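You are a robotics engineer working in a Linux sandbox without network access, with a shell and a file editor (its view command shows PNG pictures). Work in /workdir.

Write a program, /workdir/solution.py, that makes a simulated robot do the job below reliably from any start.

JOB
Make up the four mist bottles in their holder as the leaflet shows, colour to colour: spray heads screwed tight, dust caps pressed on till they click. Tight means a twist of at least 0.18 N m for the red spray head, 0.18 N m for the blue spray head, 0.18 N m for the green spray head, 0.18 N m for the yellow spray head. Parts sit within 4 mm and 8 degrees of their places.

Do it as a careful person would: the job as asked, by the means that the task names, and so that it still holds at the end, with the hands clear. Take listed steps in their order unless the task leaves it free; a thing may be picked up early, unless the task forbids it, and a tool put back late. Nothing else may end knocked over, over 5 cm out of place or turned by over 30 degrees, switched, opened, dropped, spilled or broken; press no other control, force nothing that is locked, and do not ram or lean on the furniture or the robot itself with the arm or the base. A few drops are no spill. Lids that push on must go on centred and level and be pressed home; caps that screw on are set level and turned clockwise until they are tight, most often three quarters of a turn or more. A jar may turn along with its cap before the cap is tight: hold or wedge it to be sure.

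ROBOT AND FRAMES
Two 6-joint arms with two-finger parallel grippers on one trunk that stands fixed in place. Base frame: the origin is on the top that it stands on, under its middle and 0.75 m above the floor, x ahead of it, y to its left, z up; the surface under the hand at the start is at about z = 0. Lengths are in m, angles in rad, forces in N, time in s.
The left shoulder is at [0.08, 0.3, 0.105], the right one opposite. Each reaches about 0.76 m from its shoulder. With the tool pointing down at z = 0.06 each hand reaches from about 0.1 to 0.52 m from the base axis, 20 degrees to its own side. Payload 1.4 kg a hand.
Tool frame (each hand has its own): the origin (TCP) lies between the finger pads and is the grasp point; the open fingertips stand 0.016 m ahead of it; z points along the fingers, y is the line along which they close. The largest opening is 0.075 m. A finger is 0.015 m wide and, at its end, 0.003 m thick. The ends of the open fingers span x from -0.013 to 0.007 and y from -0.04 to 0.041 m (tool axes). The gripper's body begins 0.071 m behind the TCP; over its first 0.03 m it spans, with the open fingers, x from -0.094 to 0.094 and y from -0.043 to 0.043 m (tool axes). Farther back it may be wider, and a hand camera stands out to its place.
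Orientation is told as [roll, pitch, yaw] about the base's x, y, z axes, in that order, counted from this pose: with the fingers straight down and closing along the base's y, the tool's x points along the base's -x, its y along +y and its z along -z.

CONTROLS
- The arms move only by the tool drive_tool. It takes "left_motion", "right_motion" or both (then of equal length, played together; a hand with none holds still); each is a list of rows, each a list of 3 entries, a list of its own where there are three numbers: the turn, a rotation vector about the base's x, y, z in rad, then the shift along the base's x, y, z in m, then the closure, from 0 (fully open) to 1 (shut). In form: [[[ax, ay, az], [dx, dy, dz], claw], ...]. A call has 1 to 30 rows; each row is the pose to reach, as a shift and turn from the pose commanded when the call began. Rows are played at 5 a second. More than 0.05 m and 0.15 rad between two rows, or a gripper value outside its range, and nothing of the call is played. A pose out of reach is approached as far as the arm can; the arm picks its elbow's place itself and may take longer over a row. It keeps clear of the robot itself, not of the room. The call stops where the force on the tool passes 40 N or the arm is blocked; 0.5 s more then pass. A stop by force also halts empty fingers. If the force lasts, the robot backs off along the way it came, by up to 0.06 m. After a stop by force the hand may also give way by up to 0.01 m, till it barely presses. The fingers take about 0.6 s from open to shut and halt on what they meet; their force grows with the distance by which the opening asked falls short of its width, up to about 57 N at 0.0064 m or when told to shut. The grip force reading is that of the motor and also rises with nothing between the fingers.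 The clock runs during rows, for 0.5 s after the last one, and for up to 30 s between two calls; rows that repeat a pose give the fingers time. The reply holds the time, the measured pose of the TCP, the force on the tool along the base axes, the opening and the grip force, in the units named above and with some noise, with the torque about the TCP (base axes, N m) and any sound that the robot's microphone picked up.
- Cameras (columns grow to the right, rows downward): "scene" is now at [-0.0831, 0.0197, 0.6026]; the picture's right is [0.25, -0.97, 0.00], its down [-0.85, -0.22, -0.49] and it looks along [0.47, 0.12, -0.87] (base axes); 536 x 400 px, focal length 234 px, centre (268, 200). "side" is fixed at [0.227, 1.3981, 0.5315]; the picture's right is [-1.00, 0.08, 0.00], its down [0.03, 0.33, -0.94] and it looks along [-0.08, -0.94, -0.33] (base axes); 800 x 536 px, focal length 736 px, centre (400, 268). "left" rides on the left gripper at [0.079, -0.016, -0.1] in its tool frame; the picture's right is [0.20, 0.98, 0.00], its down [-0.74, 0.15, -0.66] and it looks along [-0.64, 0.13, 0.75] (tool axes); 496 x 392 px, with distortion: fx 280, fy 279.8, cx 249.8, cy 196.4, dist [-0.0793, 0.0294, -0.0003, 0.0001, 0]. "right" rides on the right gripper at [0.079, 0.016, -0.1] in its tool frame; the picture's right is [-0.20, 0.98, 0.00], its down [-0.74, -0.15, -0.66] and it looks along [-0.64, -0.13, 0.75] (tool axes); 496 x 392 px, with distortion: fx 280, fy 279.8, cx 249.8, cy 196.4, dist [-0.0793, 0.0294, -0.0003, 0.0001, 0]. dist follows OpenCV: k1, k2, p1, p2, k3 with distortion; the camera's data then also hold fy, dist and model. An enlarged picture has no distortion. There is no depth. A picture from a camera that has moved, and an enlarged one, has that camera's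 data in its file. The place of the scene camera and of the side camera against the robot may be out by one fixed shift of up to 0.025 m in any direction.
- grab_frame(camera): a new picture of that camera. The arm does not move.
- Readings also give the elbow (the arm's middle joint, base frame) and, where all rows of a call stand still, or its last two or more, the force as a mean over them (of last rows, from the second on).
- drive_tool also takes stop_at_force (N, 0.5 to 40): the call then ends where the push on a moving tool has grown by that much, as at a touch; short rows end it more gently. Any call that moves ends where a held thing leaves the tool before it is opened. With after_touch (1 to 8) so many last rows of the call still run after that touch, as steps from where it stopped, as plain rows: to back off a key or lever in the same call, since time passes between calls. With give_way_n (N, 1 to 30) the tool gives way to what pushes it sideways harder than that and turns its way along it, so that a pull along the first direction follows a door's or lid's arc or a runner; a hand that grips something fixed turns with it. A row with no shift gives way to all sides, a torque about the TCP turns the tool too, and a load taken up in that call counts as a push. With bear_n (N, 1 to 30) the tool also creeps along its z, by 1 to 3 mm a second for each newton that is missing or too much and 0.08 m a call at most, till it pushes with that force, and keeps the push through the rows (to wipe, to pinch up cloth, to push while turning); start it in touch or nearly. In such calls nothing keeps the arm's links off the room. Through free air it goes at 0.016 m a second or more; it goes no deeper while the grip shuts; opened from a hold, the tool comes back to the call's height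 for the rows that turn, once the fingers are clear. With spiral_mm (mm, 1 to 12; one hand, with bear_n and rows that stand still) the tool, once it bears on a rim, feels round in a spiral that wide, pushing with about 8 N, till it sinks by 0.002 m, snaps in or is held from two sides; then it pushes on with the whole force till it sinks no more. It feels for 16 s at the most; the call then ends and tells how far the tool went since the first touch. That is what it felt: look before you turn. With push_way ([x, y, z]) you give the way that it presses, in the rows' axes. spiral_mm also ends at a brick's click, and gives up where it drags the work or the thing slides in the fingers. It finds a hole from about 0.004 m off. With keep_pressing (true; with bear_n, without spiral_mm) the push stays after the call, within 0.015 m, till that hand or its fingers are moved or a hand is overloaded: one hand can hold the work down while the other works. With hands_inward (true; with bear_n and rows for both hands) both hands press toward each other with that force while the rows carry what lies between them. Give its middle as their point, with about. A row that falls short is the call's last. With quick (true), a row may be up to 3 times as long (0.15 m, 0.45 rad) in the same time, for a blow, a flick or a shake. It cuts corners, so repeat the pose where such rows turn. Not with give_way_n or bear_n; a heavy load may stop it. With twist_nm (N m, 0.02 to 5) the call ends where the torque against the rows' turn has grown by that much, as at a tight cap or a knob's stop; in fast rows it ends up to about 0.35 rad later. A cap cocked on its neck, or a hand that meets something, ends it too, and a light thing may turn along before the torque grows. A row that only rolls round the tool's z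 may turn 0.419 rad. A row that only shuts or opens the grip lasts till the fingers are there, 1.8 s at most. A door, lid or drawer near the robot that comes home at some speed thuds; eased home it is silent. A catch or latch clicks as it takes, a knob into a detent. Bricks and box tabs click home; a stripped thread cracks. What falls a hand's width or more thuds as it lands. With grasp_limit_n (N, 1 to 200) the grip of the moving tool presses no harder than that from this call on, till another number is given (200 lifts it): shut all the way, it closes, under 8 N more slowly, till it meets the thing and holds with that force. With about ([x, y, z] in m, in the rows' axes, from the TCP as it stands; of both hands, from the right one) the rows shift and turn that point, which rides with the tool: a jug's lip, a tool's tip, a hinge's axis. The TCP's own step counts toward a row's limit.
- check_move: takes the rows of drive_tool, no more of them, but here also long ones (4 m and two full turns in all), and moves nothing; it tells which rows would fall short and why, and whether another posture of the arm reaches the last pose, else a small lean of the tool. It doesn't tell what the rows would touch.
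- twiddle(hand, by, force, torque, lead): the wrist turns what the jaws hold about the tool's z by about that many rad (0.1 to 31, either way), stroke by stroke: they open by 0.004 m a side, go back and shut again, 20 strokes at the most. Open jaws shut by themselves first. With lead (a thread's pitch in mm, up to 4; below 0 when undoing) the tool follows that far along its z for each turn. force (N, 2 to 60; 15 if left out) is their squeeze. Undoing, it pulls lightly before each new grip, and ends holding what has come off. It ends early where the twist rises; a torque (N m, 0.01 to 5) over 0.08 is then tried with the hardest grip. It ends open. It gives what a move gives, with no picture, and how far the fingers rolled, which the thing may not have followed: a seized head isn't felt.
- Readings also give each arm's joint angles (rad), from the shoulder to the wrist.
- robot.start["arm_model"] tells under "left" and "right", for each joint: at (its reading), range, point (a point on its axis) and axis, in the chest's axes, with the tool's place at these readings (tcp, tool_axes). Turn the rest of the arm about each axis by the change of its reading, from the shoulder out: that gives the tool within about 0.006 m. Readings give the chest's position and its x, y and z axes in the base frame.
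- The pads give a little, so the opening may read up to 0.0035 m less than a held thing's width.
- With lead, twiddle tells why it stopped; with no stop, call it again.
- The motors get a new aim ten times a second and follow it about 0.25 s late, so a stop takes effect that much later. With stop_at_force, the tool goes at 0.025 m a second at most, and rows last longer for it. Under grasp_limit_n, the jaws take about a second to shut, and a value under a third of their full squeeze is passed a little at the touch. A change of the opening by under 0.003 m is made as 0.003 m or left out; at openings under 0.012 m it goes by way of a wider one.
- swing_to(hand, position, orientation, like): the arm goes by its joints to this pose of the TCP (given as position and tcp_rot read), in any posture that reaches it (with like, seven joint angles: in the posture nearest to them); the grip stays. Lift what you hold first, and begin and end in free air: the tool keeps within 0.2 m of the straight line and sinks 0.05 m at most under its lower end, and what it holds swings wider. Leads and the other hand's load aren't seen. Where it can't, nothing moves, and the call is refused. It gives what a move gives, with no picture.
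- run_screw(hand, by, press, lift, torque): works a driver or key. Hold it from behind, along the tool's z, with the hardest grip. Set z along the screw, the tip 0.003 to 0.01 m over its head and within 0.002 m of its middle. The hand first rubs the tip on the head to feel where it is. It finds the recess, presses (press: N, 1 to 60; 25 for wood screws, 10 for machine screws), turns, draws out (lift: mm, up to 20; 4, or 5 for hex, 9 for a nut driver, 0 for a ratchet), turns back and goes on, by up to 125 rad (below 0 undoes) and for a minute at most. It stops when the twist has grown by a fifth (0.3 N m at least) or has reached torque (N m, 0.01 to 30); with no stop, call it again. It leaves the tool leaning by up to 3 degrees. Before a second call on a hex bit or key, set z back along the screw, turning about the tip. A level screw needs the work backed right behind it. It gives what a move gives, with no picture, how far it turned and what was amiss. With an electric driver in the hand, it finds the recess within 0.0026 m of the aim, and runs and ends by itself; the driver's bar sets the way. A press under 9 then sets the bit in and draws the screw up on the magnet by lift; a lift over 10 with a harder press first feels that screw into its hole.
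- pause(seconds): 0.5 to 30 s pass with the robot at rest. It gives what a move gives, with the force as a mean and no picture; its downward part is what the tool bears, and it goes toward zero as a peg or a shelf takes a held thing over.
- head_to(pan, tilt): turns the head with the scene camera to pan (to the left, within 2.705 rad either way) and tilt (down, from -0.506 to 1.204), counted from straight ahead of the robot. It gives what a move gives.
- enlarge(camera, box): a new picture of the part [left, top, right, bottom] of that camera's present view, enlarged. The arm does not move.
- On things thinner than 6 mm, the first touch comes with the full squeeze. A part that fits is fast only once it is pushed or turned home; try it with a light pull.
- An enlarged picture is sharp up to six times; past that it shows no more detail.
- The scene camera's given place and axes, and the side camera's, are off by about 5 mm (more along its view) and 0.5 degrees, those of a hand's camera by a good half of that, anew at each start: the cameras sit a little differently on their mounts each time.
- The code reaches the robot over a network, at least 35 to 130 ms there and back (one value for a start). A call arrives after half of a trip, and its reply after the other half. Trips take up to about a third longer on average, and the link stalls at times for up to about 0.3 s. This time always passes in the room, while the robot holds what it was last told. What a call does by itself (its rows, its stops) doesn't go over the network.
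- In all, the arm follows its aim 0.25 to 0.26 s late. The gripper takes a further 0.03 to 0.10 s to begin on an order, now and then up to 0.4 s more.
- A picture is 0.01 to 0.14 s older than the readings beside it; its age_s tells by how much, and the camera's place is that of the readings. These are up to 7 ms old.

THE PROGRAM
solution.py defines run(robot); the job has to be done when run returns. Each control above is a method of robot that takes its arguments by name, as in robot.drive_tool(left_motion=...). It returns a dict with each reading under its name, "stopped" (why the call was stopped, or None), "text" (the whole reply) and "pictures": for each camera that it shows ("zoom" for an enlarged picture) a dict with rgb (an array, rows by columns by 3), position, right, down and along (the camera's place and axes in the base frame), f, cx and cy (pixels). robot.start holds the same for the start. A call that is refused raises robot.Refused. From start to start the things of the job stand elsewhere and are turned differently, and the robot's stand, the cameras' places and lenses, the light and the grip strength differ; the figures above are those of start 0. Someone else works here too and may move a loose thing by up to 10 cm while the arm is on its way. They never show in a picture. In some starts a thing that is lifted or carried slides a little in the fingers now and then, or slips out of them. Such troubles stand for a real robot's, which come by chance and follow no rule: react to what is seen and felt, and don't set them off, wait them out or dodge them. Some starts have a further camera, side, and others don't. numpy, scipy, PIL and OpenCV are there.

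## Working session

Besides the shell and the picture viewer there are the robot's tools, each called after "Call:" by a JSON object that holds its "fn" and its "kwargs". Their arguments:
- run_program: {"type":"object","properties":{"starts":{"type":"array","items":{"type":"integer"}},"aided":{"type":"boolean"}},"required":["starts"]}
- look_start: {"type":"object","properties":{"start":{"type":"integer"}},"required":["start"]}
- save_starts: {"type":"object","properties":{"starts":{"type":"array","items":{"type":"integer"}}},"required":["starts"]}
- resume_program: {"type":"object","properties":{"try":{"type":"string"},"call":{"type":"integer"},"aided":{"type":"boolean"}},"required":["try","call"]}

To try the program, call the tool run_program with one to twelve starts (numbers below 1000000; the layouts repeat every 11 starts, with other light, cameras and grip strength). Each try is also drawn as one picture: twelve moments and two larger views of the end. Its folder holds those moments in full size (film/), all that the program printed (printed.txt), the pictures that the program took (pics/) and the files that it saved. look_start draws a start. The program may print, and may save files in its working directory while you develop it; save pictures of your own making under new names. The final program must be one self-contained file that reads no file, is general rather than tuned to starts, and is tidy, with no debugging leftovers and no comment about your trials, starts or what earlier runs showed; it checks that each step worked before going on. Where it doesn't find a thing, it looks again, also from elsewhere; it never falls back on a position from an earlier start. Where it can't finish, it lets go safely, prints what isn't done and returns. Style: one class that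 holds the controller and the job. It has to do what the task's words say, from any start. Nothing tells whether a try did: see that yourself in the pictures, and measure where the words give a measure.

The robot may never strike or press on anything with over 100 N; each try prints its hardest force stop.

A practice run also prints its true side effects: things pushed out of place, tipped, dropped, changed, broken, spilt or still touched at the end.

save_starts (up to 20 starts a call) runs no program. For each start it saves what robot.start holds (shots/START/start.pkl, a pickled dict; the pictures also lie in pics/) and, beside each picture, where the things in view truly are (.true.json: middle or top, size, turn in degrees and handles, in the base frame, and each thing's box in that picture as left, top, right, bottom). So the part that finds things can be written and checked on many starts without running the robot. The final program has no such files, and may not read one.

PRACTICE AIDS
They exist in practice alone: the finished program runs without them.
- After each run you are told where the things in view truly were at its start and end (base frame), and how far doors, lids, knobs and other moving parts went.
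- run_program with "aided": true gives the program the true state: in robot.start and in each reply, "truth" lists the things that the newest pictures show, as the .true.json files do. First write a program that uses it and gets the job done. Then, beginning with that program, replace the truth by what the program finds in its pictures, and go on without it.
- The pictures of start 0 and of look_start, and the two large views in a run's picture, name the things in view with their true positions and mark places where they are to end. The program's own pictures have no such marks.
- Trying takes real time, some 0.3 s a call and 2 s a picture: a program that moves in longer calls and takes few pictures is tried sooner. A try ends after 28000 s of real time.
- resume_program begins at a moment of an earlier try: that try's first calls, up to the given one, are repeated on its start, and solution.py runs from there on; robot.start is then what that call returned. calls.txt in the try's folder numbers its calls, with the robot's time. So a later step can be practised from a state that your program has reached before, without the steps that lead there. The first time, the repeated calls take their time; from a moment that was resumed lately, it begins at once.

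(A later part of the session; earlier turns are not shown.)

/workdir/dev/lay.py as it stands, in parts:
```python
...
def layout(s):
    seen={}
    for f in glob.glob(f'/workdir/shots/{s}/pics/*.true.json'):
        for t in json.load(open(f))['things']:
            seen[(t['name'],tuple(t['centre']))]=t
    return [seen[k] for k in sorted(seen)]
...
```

```bash
cd /workdir; cat src/c_est.py; cat dev/build.py dev/tools.py dev/lay.py
```

```text
class MistBottleJob:
    """The controller of both arms and the job that they do."""

    def __init__(self, robot):
        self.robot = robot
        self.readings = dict(robot.start)
        self.errors, self.covariance = np.zeros(0), np.zeros((0, 0))
        self.scene_slot = self.add_errors([0.015] * 3 + [0.003, 0.003, 0.005] + [0.007] * 3)
        self.gains = {name: white_balance(picture["rgb"]) for name, picture in robot.start["pictures"].items()}
        self.things = []
        self.arms = [self.new_arm("left", 1), self.new_arm("right", -1)]
        self.note(robot.start)

    def new_arm(self, name, side):
        arm = Record(name=name, kind="arm", side=side, base=np.array([0.06, 0.3 * side, 0.105]), held=None,
                     joints=None, gap=0.075, claw=0.0, command=None,
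                     offsets=self.add_errors([0.02, 0.03, 0.035, 0.035, 0.03, 0.03]),
                     sag=self.add_errors([1e-5, 0.003, 0.004, 0.01, 0.01, 0.01]),
                     drift=self.add_errors(DRIFT),
                     mount=self.add_errors([0.0018, 0.0018, 0.0035] + [0.003] * 3))
        self.errors[arm.sag] = SAG
        return arm

    def note(self, reply):
        """Takes in the readings of a reply."""
        self.readings.update(reply)
        for arm in self.arms:
            q = reply[arm.name + "_joint angles"]
            joints = np.array([-arm.side * q[0], q[1], q[3], q[4], arm.side * (math.pi / 2 - q[5]), -arm.side * q[6]])
            if arm.joints is not None and abs(joints - arm.joints).max() > 0.004:
                kept = np.exp(-np.linalg.norm(joints - arm.joints) / 1.5)
                self.errors[arm.drift] *= kept
                self.rewrite(arm.drift, kept * self.selector(arm.drift), DRIFT * math.sqrt(1 - kept ** 2))
            arm.joints, arm.gap = joints, reply[arm.name + "_finger_gap"]
        return reply

    # ------------------------------------------------------------ the filter

    def add_errors(self, sigmas):
        start, count = len(self.errors), len(sigmas)
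        self.errors = np.r_[self.errors, np.zeros(count)]
        self.covariance = np.pad(self.covariance, (0, count))
        self.covariance[start:, start:] = np.diag(np.square(sigmas))
        return slice(start, start + count)

    def selector(self, slot):
        return np.eye(slot.stop - slot.start, len(self.errors), slot.start)

    def rewrite(self, slot, rows, sigmas):
        """Makes the errors in a slot a linear mix of all errors, plus fresh noise."""
        cross = rows @ self.covariance
        self.covariance[slot], self.covariance[:, slot] = cross, cross.T
        self.covariance[slot, slot] = cross @ rows.T + np.diag(np.square(sigmas))

    def loosen(self, thing, sigmas):
        self.rewrite(thing.slot, self.selector(thing.slot), sigmas)

    def joint_errors(self, arm, joints):
        torques = weight_torques(link_frames(arm.base, joints))
        return self.errors[arm.offsets] + self.errors[arm.drift] + self.errors[arm.sag] * torques

    def true_joints(self, arm):
        return arm.joints + self.joint_errors(arm, arm.joints)

    def frame(self, node):
        """Where a hand or a thing is believed to be."""
        if node is None:
            return pose()
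        if node.kind == "arm":
            return tool_pose(node.base, self.true_joints(node))
        return self.frame(node.parent) @ node.local

    def locate(self, node):
        """Its frame, and how the filter's errors move that frame."""
        if node is None:
            return pose(), np.zeros((6, len(self.errors)))
        if node.kind == "arm":
            frames = link_frames(node.base, self.true_joints(node))
            rows = (self.selector(node.offsets) + self.selector(node.drift)
                    + weight_torques(frames)[:, None] * self.selector(node.sag))
            return frames[6], jacobian(frames, frames[6, :3, 3]) @ rows
        parent, rows = self.locate(node.parent)
        frame = parent @ node.local
        return frame, lever(frame[:3, 3] - parent[:3, 3]) @ rows + twice(parent[:3, :3]) @ self.selector(node.slot)

    def locate_camera(self, view):
        if view.arm is None:
            shift, mount = np.split(self.errors[self.scene_slot], [3])
            own_shift, own_mount = np.split(self.selector(self.scene_slot), [3])
            frame = pose(shift) @ view.given @ nudged(pose(), mount)
            return frame, np.pad(own_shift, ((0, 3), (0, 0))) + twice(frame[:3, :3]) @ own_mount
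        hand, rows = self.locate(view.arm)
        frame = hand @ CAMERA_MOUNTS[view.arm.name] @ nudged(pose(), self.errors[view.arm.mount])
        return frame, lever(frame[:3, 3] - hand[:3, 3]) @ rows + twice(frame[:3, :3]) @ self.selector(view.arm.mount)

    def relative(self, located, reference):
        """How the errors move one located frame against another, and the covariance of that."""
        rows = located[1] - lever(located[0][:3, 3] - reference[0][:3, 3]) @ reference[1]
        return rows, rows @ self.covariance @ rows.T

    def correct(self, rows, information, evidence):
        cross = self.covariance @ rows.T
        gain = cross @ np.linalg.inv(np.eye(len(rows)) + information @ rows @ cross)
        self.errors += gain @ evidence
        self.covariance -= gain @ information @ cross.T
        self.covariance = (self.covariance + self.covariance.T) / 2
        for thing in self.things:
            thing.local = nudged(thing.local, self.errors[thing.slot])
            self.errors[thing.slot] = 0

    def add_thing(self, kind, colour):
        thing = Record(kind=kind, colour=colour, form=SHAPES[kind], parent=None, local=pose(), known=False,
                       slot=self.add_errors([0.01] * 6), name=" ".join(filter(None, (colour, NAMES[kind]))),
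                       bore=0.0, done=False)
        self.things.append(thing)
        return thing

    def put(self, thing, parent, local, sigmas):
        """Sets a thing's pose on a parent afresh."""
        thing.parent, thing.local, thing.known = parent, local, True
        self.rewrite(thing.slot, 0 * self.selector(thing.slot), sigmas)

    def hand_over(self, thing, parent):
        """Lets a thing ride on another parent from where it now is."""
        located, base = self.locate(thing), self.locate(parent)
        thing.parent, thing.local = parent, inverse(base[0]) @ located[0]
        self.rewrite(thing.slot, twice(base[0][:3, :3].T) @ self.relative(located, base)[0], np.zeros(6))

    # ------------------------------------------------------------ seeing

    def as_view(self, camera, picture):
        arm = next((arm for arm in self.arms if arm.name == camera), None)
        rgb = picture["rgb"].astype(np.float32) * self.gains[camera].astype(np.float32)
        rough = rgb.mean(2) - cv2.blur(rgb.mean(2), (5, 5))
        view = Record(arm=arm, rgb=rgb, f=picture["f"], centre=np.array([picture["cx"], picture["cy"]]) - 0.5,
                      given=camera_pose(picture), layers={},
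                      grain=np.array([5, 4, 1.2]) + 1.0 * np.median(abs(rough)))
        if arm:
            joints = solve_joints(arm.base, view.given @ inverse(CAMERA_MOUNTS[camera]))
            if abs(joints - arm.joints).max() < 0.02:
                arm.joints = joints
        view.pose = self.locate_camera(view)[0]
        return view

    def bodies(self):
        """All that is known to stand in the room, the robot too, as (owner, shape, frame)."""
        result = [(thing, thing.form, self.frame(thing)) for thing in self.things if thing.known]
        for arm in self.arms:
            frames = link_frames(arm.base, self.true_joints(arm))
            result += [(arm, form, frames[link] @ offset) for link, form, offset in arm_shapes(arm.side, arm.gap)]
        return result + [(None, form, frame) for form, frame in FIXTURES]

    def screens(self, view, bodies, owner, middle, radius):
        """Planes of the solids that may hide a ball from the camera."""
        eye, found = view.pose[:3, 3], [np.zeros((0, FACETS + 2, 4))]
        for other, form, frame in bodies:
            centre = frame[:3] @ np.r_[form.middle, 1] - eye
            share = np.clip(centre @ (middle - eye) / np.sum((middle - eye) ** 2), 0, 1)
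            near = np.linalg.norm(centre - share * (middle - eye)) < form.radius + radius
            if near and not (owner is not None and other is owner):
                found.append(form.planes @ inverse(frame))
        return np.concatenate(found)

    def measure(self, view, thing, bodies, extra=None):
        """Fits a thing in a view without believing it yet; `extra` widens the search."""
        camera, located = self.locate_camera(view), self.locate(thing)
        view.pose = camera[0]
        rows, doubt = self.relative(located, camera)
        if extra is not None:
            doubt = doubt + np.diag(np.square(extra))
        middle = located[0][:3] @ np.r_[thing.form.middle, 1]
        screens = self.screens(view, bodies, thing, middle, thing.form.radius)
        result = fit(view, thing.form, thing.colour, located[0], doubt + np.diag(FIT_FLOOR ** 2), screens)
        if result:
            result.rows = rows
        return result

    def believe(self, result, floor=FIT_FLOOR):
        temper = np.linalg.inv(np.eye(6) + result.information * floor ** 2)
        self.correct(result.rows, temper @ result.information, temper @ result.evidence)
import glob,sys
def core(): return ''.join(open(f).read() for f in sorted(glob.glob('/workdir/src/[a-y]*.py'),key=lambda f:f.replace('_','0')))
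if __name__=='__main__':
    s=core();open('/workdir/dev/core.py','w').write(s)
    if len(sys.argv)>1:
        if sys.argv[1]!='final': s+=open('/workdir/src/z_log.py').read()
        open('/workdir/solution.py','w').write(s)
    print(s.count('\n'),'lines')
import pickle, numpy as np, cv2, math, json, glob, time
from types import SimpleNamespace as NS
import core as C
from core import *
np.set_printoptions(precision=3,suppress=True,linewidth=180)
LEN={'bottle':.135,'tube':.132,'head':.044,'cap':.030,'holder':.039}
def kindof(t):
    n=t['name']
    for k in ('holder','bottle','tube','head','cap'):
        if k in n: return k,(n.split()[0] if n.split()[0] in COLOURS else None)
def tframe(t):
    k,_=kindof(t);return pose(t['centre'])@turn(2,math.radians(t['yaw']))@turn(0,math.radians(t['tilt']))@pose((0,0,-LEN[k]/2))
def start(s): return pickle.load(open(f'/workdir/shots/{s}/start.pkl','rb'))
def draw(view,results,scale=1,img=None):
    im=np.clip(view.rgb,0,255).astype(np.uint8).copy()
    if scale!=1: im=cv2.resize(im,None,fx=scale,fy=scale,interpolation=cv2.INTER_CUBIC)
    for name,r in results:
        if r is None: continue
        px=(r.pixels if hasattr(r,'pixels') else project(view,carry(r.frame,r.edges[:,:3])))
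        for p,g in zip((px+0.5)*scale-0.5,r.good):
            cv2.circle(im,(int(round(p[0]*4)),int(round(p[1]*4))),4,(0,255,0) if g>.5 else (255,0,255),-1,cv2.LINE_AA,2)
        p=px.mean(0)*scale;cv2.putText(im,f'{name} {r.quality:.2f}',(int(p[0])+8,int(p[1])),0,.38,(0,255,255),1)
    return im
def sheet(ims,n,path='/tmp/a.png',w=None,h=None):
    w=w or max(i.shape[1] for i in ims);h=h or max(i.shape[0] for i in ims);o=[]
    for im in ims:
        c=np.zeros((h,w,3),np.uint8);a=im[:h,max(0,(im.shape[1]-w)//2):][:,:w];c[:a.shape[0],:a.shape[1]]=a;o.append(c)
    while len(o)%n:o.append(o[0]*0)
    cv2.imwrite(path,np.vstack([np.hstack(o[k:k+n]) for k in range(0,len(o),n)])[...,::-1])
def undist(p):
    if 'dist' not in p or p['dist'] is None: return p
    K=np.array([[p['f'],0,p['cx']-.5],[0,p['fy'],p['cy']-.5],[0,0,1]]);K2=K.copy();K2[1,1]=p['f']
    return dict(p,rgb=cv2.undistort(p['rgb'],K,np.array(p['dist']),None,K2))
def rackframe(L):
    T=np.array([t['centre'] for t in L if 'tube' in t['name']]);c=T.mean(0);d=np.linalg.svd((T-c)[:,:2])[2][0]
    return pose((c[0],c[1],0))@turn(2,math.atan2(d[1],d[0]))
def fromtruth(job,L,sig=(.0005,.0005,.0003,.005,.005,.01)):
    out={}
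    for t in L:
        k,c=kindof(t);th=job.add_thing(k,c);job.put(th,None,tframe(t),sig);th.truth=tframe(t)
    th=job.add_thing('rack',None);job.put(th,None,rackframe(L),sig);th.truth=th.local.copy()
import pickle, json, glob, numpy as np
def layout(s):
    seen={}
    for f in glob.glob(f'/workdir/shots/{s}/pics/*.true.json'):
        for t in json.load(open(f))['things']:
            seen[(t['name'],tuple(t['centre']))]=t
    return [seen[k] for k in sorted(seen)]
if __name__=='__main__':
    import cv2
    ims=[]
    COL={'red':(0,0,220),'blue':(220,80,0),'green':(0,160,0),'yellow':(0,190,220)}
    for s in range(11):
        k=330;im=np.full((280,580,3),255,np.uint8)
        P=lambda x,y:(int((0.93-y)*k),int((0.72-x)*k))
        for y in(.3,-.3):
            cv2.circle(im,P(.06,y),int(.05*k),(0,0,0),1);cv2.circle(im,P(.06,y),int(.345*k),(200,200,200),1);cv2.circle(im,P(.06,y),int(.6*k),(220,220,220),1)
        cv2.circle(im,P(0,0),int(.03*k),(0,0,0),-1)
        L=layout(s)
        for t in L:
            c=np.array(t['centre']);n=t['name'];col=COL.get(n.split()[0],(90,90,90));a=np.radians(t['yaw'])
            if 'holder' in n:
                u=np.array([np.cos(a),np.sin(a)]);v=np.array([-u[1],u[0]])
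                cv2.polylines(im,[np.array([P(*(c[:2]+i*.156*u+j*.036*v)) for i,j in((1,1),(1,-1),(-1,-1),(-1,1))])],True,col,1)
                for i,cc in enumerate(['red','blue','green','yellow']):cv2.circle(im,P(*(c[:2]+(-.117+.078*i)*u)),int(.026*k),COL[cc],1)
            elif 'bottle' in n and t['tilt']<45: cv2.circle(im,P(*c[:2]),int(.023*k),col,-1)
            elif 'tube' in n: cv2.circle(im,P(*c[:2]),3,col,-1)
            else:
                u=np.array([np.cos(a-np.pi/2),np.sin(a-np.pi/2)]);l=.0675 if 'bottle' in n else .015
                cv2.line(im,P(*(c[:2]-u*l)),P(*(c[:2]+u*l)),col,14 if 'bottle' in n else 7 if 'head' in n else 4);cv2.line(im,P(*c[:2]),P(*(c[:2]+u*(l+.025))),(0,0,0),1)
        cv2.putText(im,f'{s} n={len(L)}',(5,20),0,.6,(0,0,0));cv2.rectangle(im,(0,0),(579,279),(0,0,0));ims.append(im)
    ims.append(ims[0]*0+255)
    cv2.imwrite('/tmp/g.png',np.vstack([np.hstack(ims[i*3:i*3+3]) for i in range(4)]))
```

```bash
cd /workdir/dev; python lay.py; cat t1.py; cat t4.py; cat ../solution.py | head -150; python -c "
from lay import *
for t in layout(2): print(t)"
```

```text
from tools import *
from lay import layout
import sys
def go(s,show=()):
    V=pickle.load(open(f'/workdir/runs/022_start{s}/views.pkl','rb'))
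    st=dict(V[0][2]);st['pictures']={'scene':V[7][3],'left':V[43][3],'right':V[71][3]}
    job=MistBottleJob(NS(start=st));fromtruth(job,layout(s%11));ims=[];R=[]
    for i,(cam,tag,st,p,_) in enumerate(V):
        if tag=='fingers':continue
        job.note(st);v=job.as_view(cam,undist(p));B=job.bodies();res=[];t0=time.time()
        for th in sorted(job.things,key=lambda t:['head','cap','holder','bottle','rack','tube'].index(t.kind)):
            r=job.measure(v,th,B)
            if r:
                r.pixels=project(v,carry(r.frame,r.edges[:,:3]));res.append((th.kind[:2],r))
                if r.quality>.5 and r.surprise<30: job.believe(r);R.append((cam,tag,th,r))
        print(i,cam,tag,f'{time.time()-t0:.2f}',' '.join(f'{n}:{r.quality:.2f}/{r.surprise:.0f}' for n,r in res))
        if i in show: ims.append(draw(v,res))
    print(job.errors[job.scene_slot]*1e3)
    for a in job.arms:
        for k in('offsets','sag','mount'):print(a.name,k,job.errors[getattr(a,k)]*1e3,np.sqrt(np.diag(job.covariance))[getattr(a,k)]*1e3)
    if ims:sheet(ims,4,w=496)
    return job,R
if __name__=='__main__': go(int(sys.argv[1]),(7,8,9,11,21,22,23,42,49,50,51,52))
from tools import *
from lay import layout
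EASEL=turn(0,math.radians(-30));NONE=np.zeros((0,34,4));ims=[]
for s in list(range(0,22)):
    st=start(s);job=MistBottleJob(NS(start=st));v=job.as_view('scene',st['pictures']['scene']);L=layout(s);res=[];o=f'{s}'
    for k,rest,cell in(('leaflet',EASEL,.012),('holder',pose(),.008),('rack',pose(),.006)):
        t0=time.time();F=scan(v,PATTERNS[k],rest,cell);o+=f' | {k} {time.time()-t0:.1f}s'
        T=None if k=='leaflet' else tframe([t for t in L if 'holder' in t['name']][0]) if k=='holder' else rackframe(L)
        for m,f in F:
            r=fit(v,SHAPES[k],None,f,np.diag(np.square([.012,.012,.012,.01,.01,.05])),NONE)
            o+=f' {m:.2f}/{r.quality if r else 0:.2f}'+('*' if T is not None and np.linalg.norm(T[:2,3]-f[:2,3])<.05 else '')
            if f is F[0][1]:res.append((k,r))
    print(o)
    if s<12:ims.append(draw(v,res))
sheet(ims,4,w=496)
import math, time, pickle
import numpy as np, cv2
from scipy.spatial.transform import Rotation as Ro
SIDE={'left':1.0,'right':-1.0}
DOWN=np.diag([-1.0,1.0,-1.0])
def rx(a): c,s=math.cos(a),math.sin(a); return np.array([[1,0,0],[0,c,-s],[0,s,c]])
def ry(a): c,s=math.cos(a),math.sin(a); return np.array([[c,0,s],[0,1,0],[-s,0,c]])
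def rz(a): c,s=math.cos(a),math.sin(a); return np.array([[c,-s,0],[s,c,0],[0,0,1]])
def rotvec(R): return Ro.from_matrix(R).as_rotvec()
def rotmat(v): return Ro.from_rotvec(v).as_matrix()
def rpy2R(r): return rz(r[2])@ry(r[1])@rx(r[0])@DOWN
def R2rpy(R): return Ro.from_matrix(R@DOWN.T).as_euler('xyz')
def canon(hand,q):
    s=-SIDE[hand]
    return np.array([s*q[0],q[1],q[3],q[4],s*(q[5]-np.pi/2),s*q[6]])
LO=np.array([-2.58,-1.5359,0.035,-1.5359,-1.5359,-2.0595]);HI=np.array([2.58,2.0595,3.054,1.5359,1.5359,2.0595])
def chain(hand,a):
    b=np.array([0.06,0.3*SIDE[hand],0.105]);R1=rz(a[0])
    s=b+R1@[0.02,0,0];R2=R1@ry(a[1]);e=s+R2@[0,0,0.264];R3=R2@ry(a[2]);w4=e+R3@[-0.06,0,0.245]
    R4=R3@ry(a[3]);w5=w4+R4@[0,0,0.074];R5=R4@rx(a[4]);R6=R5@rz(a[5]);t=w5+R6@[0.044,0,0.1663]
    return [b,s,e,w4,w5,w5,t],[R1,R2,R3,R4,R5,R6]
def fk(hand,a):
    P,R=chain(hand,a);return P[-1],R[-1]
L3=math.hypot(0.06,0.245);O3=math.atan2(0.06,0.245)
def ik(hand,p,R):
    w=p-R@[0.044,0,0.1663]-[0.06,0.3*SIDE[hand],0.105]
    a1=math.atan2(w[1],w[0]);M=rz(-a1)@R
    a5=math.asin(max(-1,min(1,-M[1,2])));phi=math.atan2(M[0,2],M[2,2]);a6=math.atan2(M[1,0],M[1,1])
    if phi<-0.5*np.pi: phi+=2*np.pi
    r=math.hypot(w[0],w[1])-0.02-0.074*math.sin(phi);z=w[2]-0.074*math.cos(phi)
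    c=(r*r+z*z-0.264**2-L3**2)/(2*0.264*L3)
    if abs(c)>1: return None
    g=math.acos(c);a2=math.atan2(r,z)-math.atan2(L3*math.sin(g),0.264+L3*c)
    a3=g+O3
    return np.array([a1,a2,a3,phi-a2-a3,a5,a6])
def margin(a): return -9 if a is None else float(min((a-LO).min(),(HI-a).min()))
def tool(az,tilt,roll=0.0):
    """tool leaning outward by tilt toward azimuth az"""
    return rz(az)@ry(-tilt)@DOWN@rz(roll)
CAL={'left': {'off': [-0.0135, -0.03316, -0.00931, -0.03305, 0.00929, -0.04711], 'comp': [-0.0, 0.00273, 0.00496, -0.0087, 0.02368, 0.00841], 'cam': [-0.00199, -0.00044, -0.00522, 0.00403, 0.00511, -0.00092]}, 'right': {'off': [-0.00529, 0.01909, -0.05822, 0.04714, 0.02603, 0.00522], 'comp': [0.0, -0.00073, 0.00732, 0.00567, 0.00247, 0.0028], 'cam': [-0.00115, 0.00133, 0.01206, 0.00753, -0.01033, -0.00052]}}
CAMS={'scene': ([-0.0813, 0.0079, 0.6023], [[0.0998, -0.8713, 0.4805], [-0.995, -0.0874, 0.0482], [0.0, -0.4829, -0.8757]], 271.8, 268.0, 200.0, (400, 536)), 'right': ([0.0782, 0.0167, -0.0997], [[-0.203, -0.7392, -0.6423], [0.9791, -0.1533, -0.1332], [0.0, -0.6559, 0.7549]], 280.0, 249.8, 196.4, (392, 496)), 'left': ([0.0784, -0.0171, -0.1], [[0.2031, -0.7392, -0.6421], [0.9791, 0.1528, 0.1338], [-0.001, -0.656, 0.7549]], 280.0, 249.8, 196.4, (392, 496)), 'side': ([-0.7464, 0.8337, 0.5086], [[-0.6743, -0.1994, 0.711], [-0.7384, 0.1821, -0.6493], [0.0, -0.9628, -0.2701]], 736.3, 400.0, 268.0, (536, 800))}
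AX=[np.array(v,float) for v in([0,0,1],[0,1,0],[0,1,0],[0,1,0],[1,0,0],[0,0,1])]
def grav(h,a):
    P,R=chain(h,a);ms=[(1.5,(P[1]+P[2])/2,1),(1.0,(P[2]+P[3])/2,2),(0.45,(P[3]+P[4])/2,3),(0.35,P[4],4),(0.7,P[4]+R[5]@[0.005,0,0.07],5)]
    return np.array([sum((R[j]@AX[j])@np.cross(c-P[j],[0,0,-9.81*m]) for m,c,k in ms if k>=j) for j in range(6)])
STD=('_position','_tcp_rot','_force','_mean force','_wrist_torque','_finger_gap','_finger_force','_joint angles','_elbow')
def extra(r):
    return [l for l in r['text'].split('\n') if not (l.split(':')[0].endswith(STD) or l.startswith(('time_s','chest','head pan','left joints allow','right joints allow','stops so far')))]
class Mv:
    def __init__(s,robot):
        s.r=robot;s.st=dict(robot.start);s.grip={h:float(np.clip(1-s.st[h+'_finger_gap']/0.075,0,1)) for h in SIDE};s.out=[];s.f=open('log.txt','w')
        s.cmd={h:s.rpose(h) for h in SIDE}
    def say(s,*a): print(*a,file=s.f);s.f.flush()
    def upd(s,r):
        s.st.update({k:v for k,v in r.items() if k!='pictures'});s.last=r;return r
    def rpose(s,h): return np.array(s.st[h+'_position']),rpy2R(s.st[h+'_tcp_rot'])
    def dq(s,h,a): return np.array(CAL[h]['off'])+np.array(CAL[h]['comp'])*grav(h,a)
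    def rq(s,h): return canon(h,s.st[h+'_joint angles'])
    def q(s,h): a=s.rq(h);return a+s.dq(h,a)
    def pose(s,h): return fk(h,s.q(h))
    def toread(s,h,p,R):
        a=ik(h,np.array(p,float),R);b=a-s.dq(h,a-s.dq(h,a))
        if margin(b)<-0.0:s.say('LIMIT',h,np.round(b,2))
        return fk(h,b)
    def rows(s,h,poses):
        p0,R0=s.cmd[h];return [[rotvec(R@R0.T).tolist(),(p-p0).tolist(),s.grip[h]] for p,R in poses]
    def play(s,h,poses,hold=0,**kw):
        poses=[s.toread(h,*x) for x in poses];poses=poses+[poses[-1]]*hold
        for k in range(0,len(poses),30):
            ch=poses[k:k+30]
            r=s.upd(s.r.drive_tool(**{h+'_motion':s.rows(h,ch)},**kw));s.cmd[h]=ch[-1]
            ex=extra(r)
            if ex:s.say('   note',ex)
            if np.linalg.norm(s.rpose(h)[0]-ch[-1][0])>0.035:s.say('   OFF',np.round((s.rpose(h)[0]-ch[-1][0])*1e3))
            if r['stopped'] or 'bear_n' in kw:
                s.say('STOP',r['stopped']);s.cmd[h]=s.rpose(h);break
        return r
    def line(s,h,p,R=None,step=0.025,rstep=0.1,hold=0,**kw):
        p0,R0=s.pose(h);R=R0 if R is None else R;p=np.array(p,float)
        v=rotvec(R@R0.T);n=max(1,int(math.ceil(max(np.linalg.norm(p-p0)/step,np.linalg.norm(v)/rstep))))
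        return s.play(h,[(p0+(p-p0)*k/n,rotmat(v*k/n)@R0) for k in range(1,n+1)],hold,**kw)
    def joint(s,h,a,hold=0):
        a0=s.q(h);n=1
        while True:
            ps=[fk(h,a0+(a-a0)*k/n) for k in range(n+1)]
            if all(np.linalg.norm(ps[k][0]-ps[k+1][0])<0.04 and np.linalg.norm(rotvec(ps[k][1]@ps[k+1][1].T))<0.12 for k in range(n)):break
            n+=1
        return s.play(h,ps[1:],hold)
    def goto(s,h,p,R):
        a=ik(h,np.array(p,float),R)
        assert margin(a)>-0.05,(p,a)
        return s.joint(h,a)
    def claw(s,h,gap,force=None,n=1):
        s.grip[h]=float(np.clip(1-gap/0.075,0,1));kw={} if force is None else {'grasp_limit_n':force}
        return s.upd(s.r.drive_tool(**{h+'_motion':[[[0,0,0],[0,0,0],s.grip[h]]]*n},**kw))
    def show(s,h,tag=''):
        p,R=s.pose(h);ex=extra(s.last)
        s.say(f'[{s.r._n}]',tag,'t',s.st['time_s'],'p',np.round(p*1e3,1),'rpy',np.round(np.degrees(R2rpy(R)),1),'F',s.st[h+'_force'],'T',s.st[h+'_wrist_torque'],'gap',s.st[h+'_finger_gap'],s.st[h+'_finger_force'],ex)
    def pic(s,cam,tag=''):
        r=s.r.grab_frame(camera=cam);s.out.append((cam,tag,dict(s.st,pictures=None),r['pictures'][cam],r.get('truth')));s.save();return r
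    def save(s): pickle.dump(s.out,open('views.pkl','wb'))
    def zoom(s,cam,X,size,tag=''):
        C,M,f,cx,cy,(H,W)=CAMS[cam];C=np.array(C);M=np.array(M)
        if cam in SIDE: p,R=s.pose(cam);C=p+R@C;M=R@M
        c=(np.array(X)-C)@M;u=c[:2]/c[2]*f+[cx,cy];w=max(size/c[2]*f/2,34)
        box=np.clip([u[0]-w*W/H,u[1]-w,u[0]+w*W/H,u[1]+w],0,[W,H,W,H])
        try:r=s.r.enlarge(camera=cam,box=[int(b) for b in box])
        except s.r.Refused as e: s.say('refused',e);return
        s.out.append((cam,tag,dict(s.st,pictures=None),r['pictures']['zoom'],r.get('truth')));s.save();return r
    def truth(s,name,r=None):
        return [t for t in (r or s.r.grab_frame(camera='scene'))['truth'] if t['name']==name]
def frame(z,y):
    z=np.array(z,float);z/=np.linalg.norm(z);y=np.array(y,float);y-=z*(y@z);y/=np.linalg.norm(y);return np.array([np.cross(y,z),y,z]).T
np.set_printoptions(precision=4,suppress=True,linewidth=170)
Z=np.array([0,0,1.0]);G=np.array([0,0,0.008])
def az(h,p): return math.atan2(p[1]-0.3*SIDE[h],p[0]-0.06)
def home(m,g): m.goto(g,[0.3,0.36*SIDE[g],0.3],tool(0.3*SIDE[g],0.8))
def tr(m,*names):
    T=m.r.grab_frame(camera='scene')['truth']
    for t in T:
        if any(n in t['name'] for n in names): m.say('    ',t['name'],t['centre'],t['yaw'],t['tilt'],{k:v for k,v in t.items() if k not in('name','centre','size','yaw','tilt','foot_top_z')})
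    return T
HOLE=np.array([0.274,0.053,0])+rz(np.radians(-89))@[-0.117,0,0]
def bottle(m):
    h='left';b=np.array([0.236,0.256,0.088]);R=tool(az(h,b),0.25);p=b-R@G
    m.goto(h,p-R[:,2]*0.08,R);m.line(h,p,R,hold=1);m.pic(h,'bottle open');m.claw(h,0,20);m.show(h,'grip');m.pic(h,'bottle grip')
    m.line(h,p+Z*0.06,R);tr(m,'red mist');R=tool(az(h,HOLE),0.25);p=HOLE+Z*0.088-R@G
    m.line(h,p+Z*0.055,R,hold=1);m.show(h,'over');m.say(p*1e3);tr(m,'red mist');m.pic(h,'bottle over')
    m.line(h,p-Z*0.005,R,stop_at_force=5);m.show(h,'down');tr(m,'red mist','holder');m.claw(h,0.06);m.line(h,p-R[:,2]*0.08,R);tr(m,'red mist','holder');home(m,h)
def tube(m):
    h='right';b=np.array([0.359,-0.231,0.140]);R=tool(az(h,b),0.95);p=b-R@G
    m.claw(h,0.03);m.goto(h,p-R[:,2]*0.06,R);m.line(h,p,R,hold=1);m.pic(h,'tube open');m.claw(h,0,15);m.show(h,'grip');m.pic(h,'tube grip');m.zoom('scene',b,0.05,'tube grip')
    m.line(h,p+Z*0.14,R,step=0.012);m.show(h,'lift');tr(m,'tube');m.pic(h,'tube lift');m.zoom('scene',b+Z*0.08,0.16,'tube lift')
    R=tool(az(h,HOLE),0.95);p=HOLE+Z*0.152-R@G
    m.goto(h,p+Z*0.135,R);m.line(h,p+Z*0.125,R,hold=1);tr(m,'tube');m.pic(h,'tube over');m.zoom('scene',HOLE+Z*0.18,0.16,'tube over');m.zoom('side',HOLE+Z*0.2,0.16,'tube over')
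    m.line(h,p+Z*0.02,R,step=0.012);m.pic(h,'tube in');m.line(h,p-Z*0.005,R,stop_at_force=4);m.show(h,'down');tr(m,'tube');m.claw(h,0.03);m.line(h,p-R[:,2]*0.06,R);tr(m,'tube','red mist');m.pic(h,'tube done')
    m.zoom(h,HOLE+Z*0.135,0.05,'neck');m.line(h,p-R[:,2]*0.06+Z*0.08,R)
def run(robot):
    m=Mv(robot)
    for g in SIDE: m.line(g,m.pose(g)[0]+[-0.02,0,0.06],tool(0,0.35));home(m,g)
    bottle(m);tube(m);home(m,'right');m.show('right','end')
CAL={h:{'off':[0]*6,'comp':[0]*6} for h in SIDE}
PARK=np.array([0,-0.9,1.25,1.3,0,0])
def both(m,A):
    a0={h:m.q(h) for h in A};n=1
    while True:
        ps={h:[fk(h,a0[h]+(A[h]-a0[h])*k/n) for k in range(n+1)] for h in A}
        if all(np.linalg.norm(p[k][0]-p[k+1][0])<0.04 and np.linalg.norm(rotvec(p[k][1]@p[k+1][1].T))<0.125 for p in ps.values() for k in range(n)):break
        n+=1
    for k in range(1,n+1,30):
{'name': 'blue dust cap', 'centre': [0.142, -0.189, 0.012], 'size': [0.024, 0.023, 0.03], 'yaw': 95.0, 'tilt': 90, 'foot_top_z': [0.0, 0.023]}
{'name': 'blue mist bottle', 'centre': [0.246, 0.053, 0.068], 'size': [0.047, 0.046, 0.135], 'yaw': -77.0, 'tilt': 0, 'foot_top_z': [0.0, 0.135]}
{'name': 'blue spray head', 'centre': [0.195, -0.633, 0.013], 'size': [0.03, 0.03, 0.044], 'yaw': 9.0, 'tilt': 106, 'foot_top_z': [-0.007, 0.033]}
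{'name': 'bottle holder', 'centre': [0.285, -0.228, 0.02], 'size': [0.312, 0.072, 0.039], 'yaw': -85.0, 'tilt': 0, 'foot_top_z': [0.0, 0.039]}
{'name': 'dip tube', 'centre': [0.343, -0.648, 0.077], 'size': [0.021, 0.021, 0.132], 'yaw': -93.0, 'tilt': 0, 'foot_top_z': [0.011, 0.143]}
{'name': 'dip tube', 'centre': [0.346, -0.6, 0.077], 'size': [0.021, 0.021, 0.132], 'yaw': -93.0, 'tilt': 0, 'foot_top_z': [0.011, 0.143]}
{'name': 'dip tube', 'centre': [0.348, -0.552, 0.077], 'size': [0.021, 0.021, 0.132], 'yaw': -93.0, 'tilt': 0, 'foot_top_z': [0.011, 0.143]}
{'name': 'dip tube', 'centre': [0.351, -0.504, 0.077], 'size': [0.021, 0.021, 0.132], 'yaw': -93.0, 'tilt': 0, 'foot_top_z': [0.011, 0.143]}
{'name': 'green dust cap', 'centre': [0.208, -0.536, 0.012], 'size': [0.024, 0.023, 0.03], 'yaw': -168.0, 'tilt': 90, 'foot_top_z': [0.0, 0.023]}
{'name': 'green mist bottle', 'centre': [0.082, 0.093, 0.068], 'size': [0.047, 0.046, 0.135], 'yaw': -55.0, 'tilt': 0, 'foot_top_z': [0.0, 0.135]}
{'name': 'green spray head', 'centre': [0.359, -0.738, 0.013], 'size': [0.03, 0.03, 0.044], 'yaw': 146.0, 'tilt': 106, 'foot_top_z': [-0.007, 0.033]}
{'name': 'red dust cap', 'centre': [0.202, -0.399, 0.012], 'size': [0.024, 0.023, 0.03], 'yaw': -11.0, 'tilt': 90, 'foot_top_z': [0.0, 0.023]}
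{'name': 'red mist bottle', 'centre': [0.125, -0.094, 0.068], 'size': [0.047, 0.046, 0.135], 'yaw': 108.0, 'tilt': 0, 'foot_top_z': [0.0, 0.135]}
{'name': 'red spray head', 'centre': [0.428, -0.611, 0.013], 'size': [0.03, 0.03, 0.044], 'yaw': -129.0, 'tilt': 106, 'foot_top_z': [-0.007, 0.033]}
{'name': 'yellow mist bottle', 'centre': [0.129, 0.022, 0.023], 'size': [0.047, 0.046, 0.135], 'yaw': 2.0, 'tilt': 90, 'foot_top_z': [-0.001, 0.046]}
{'name': 'yellow spray head', 'centre': [0.1, -0.441, 0.013], 'size': [0.03, 0.03, 0.044], 'yaw': -132.0, 'tilt': 106, 'foot_top_z': [-0.007, 0.033]}
```

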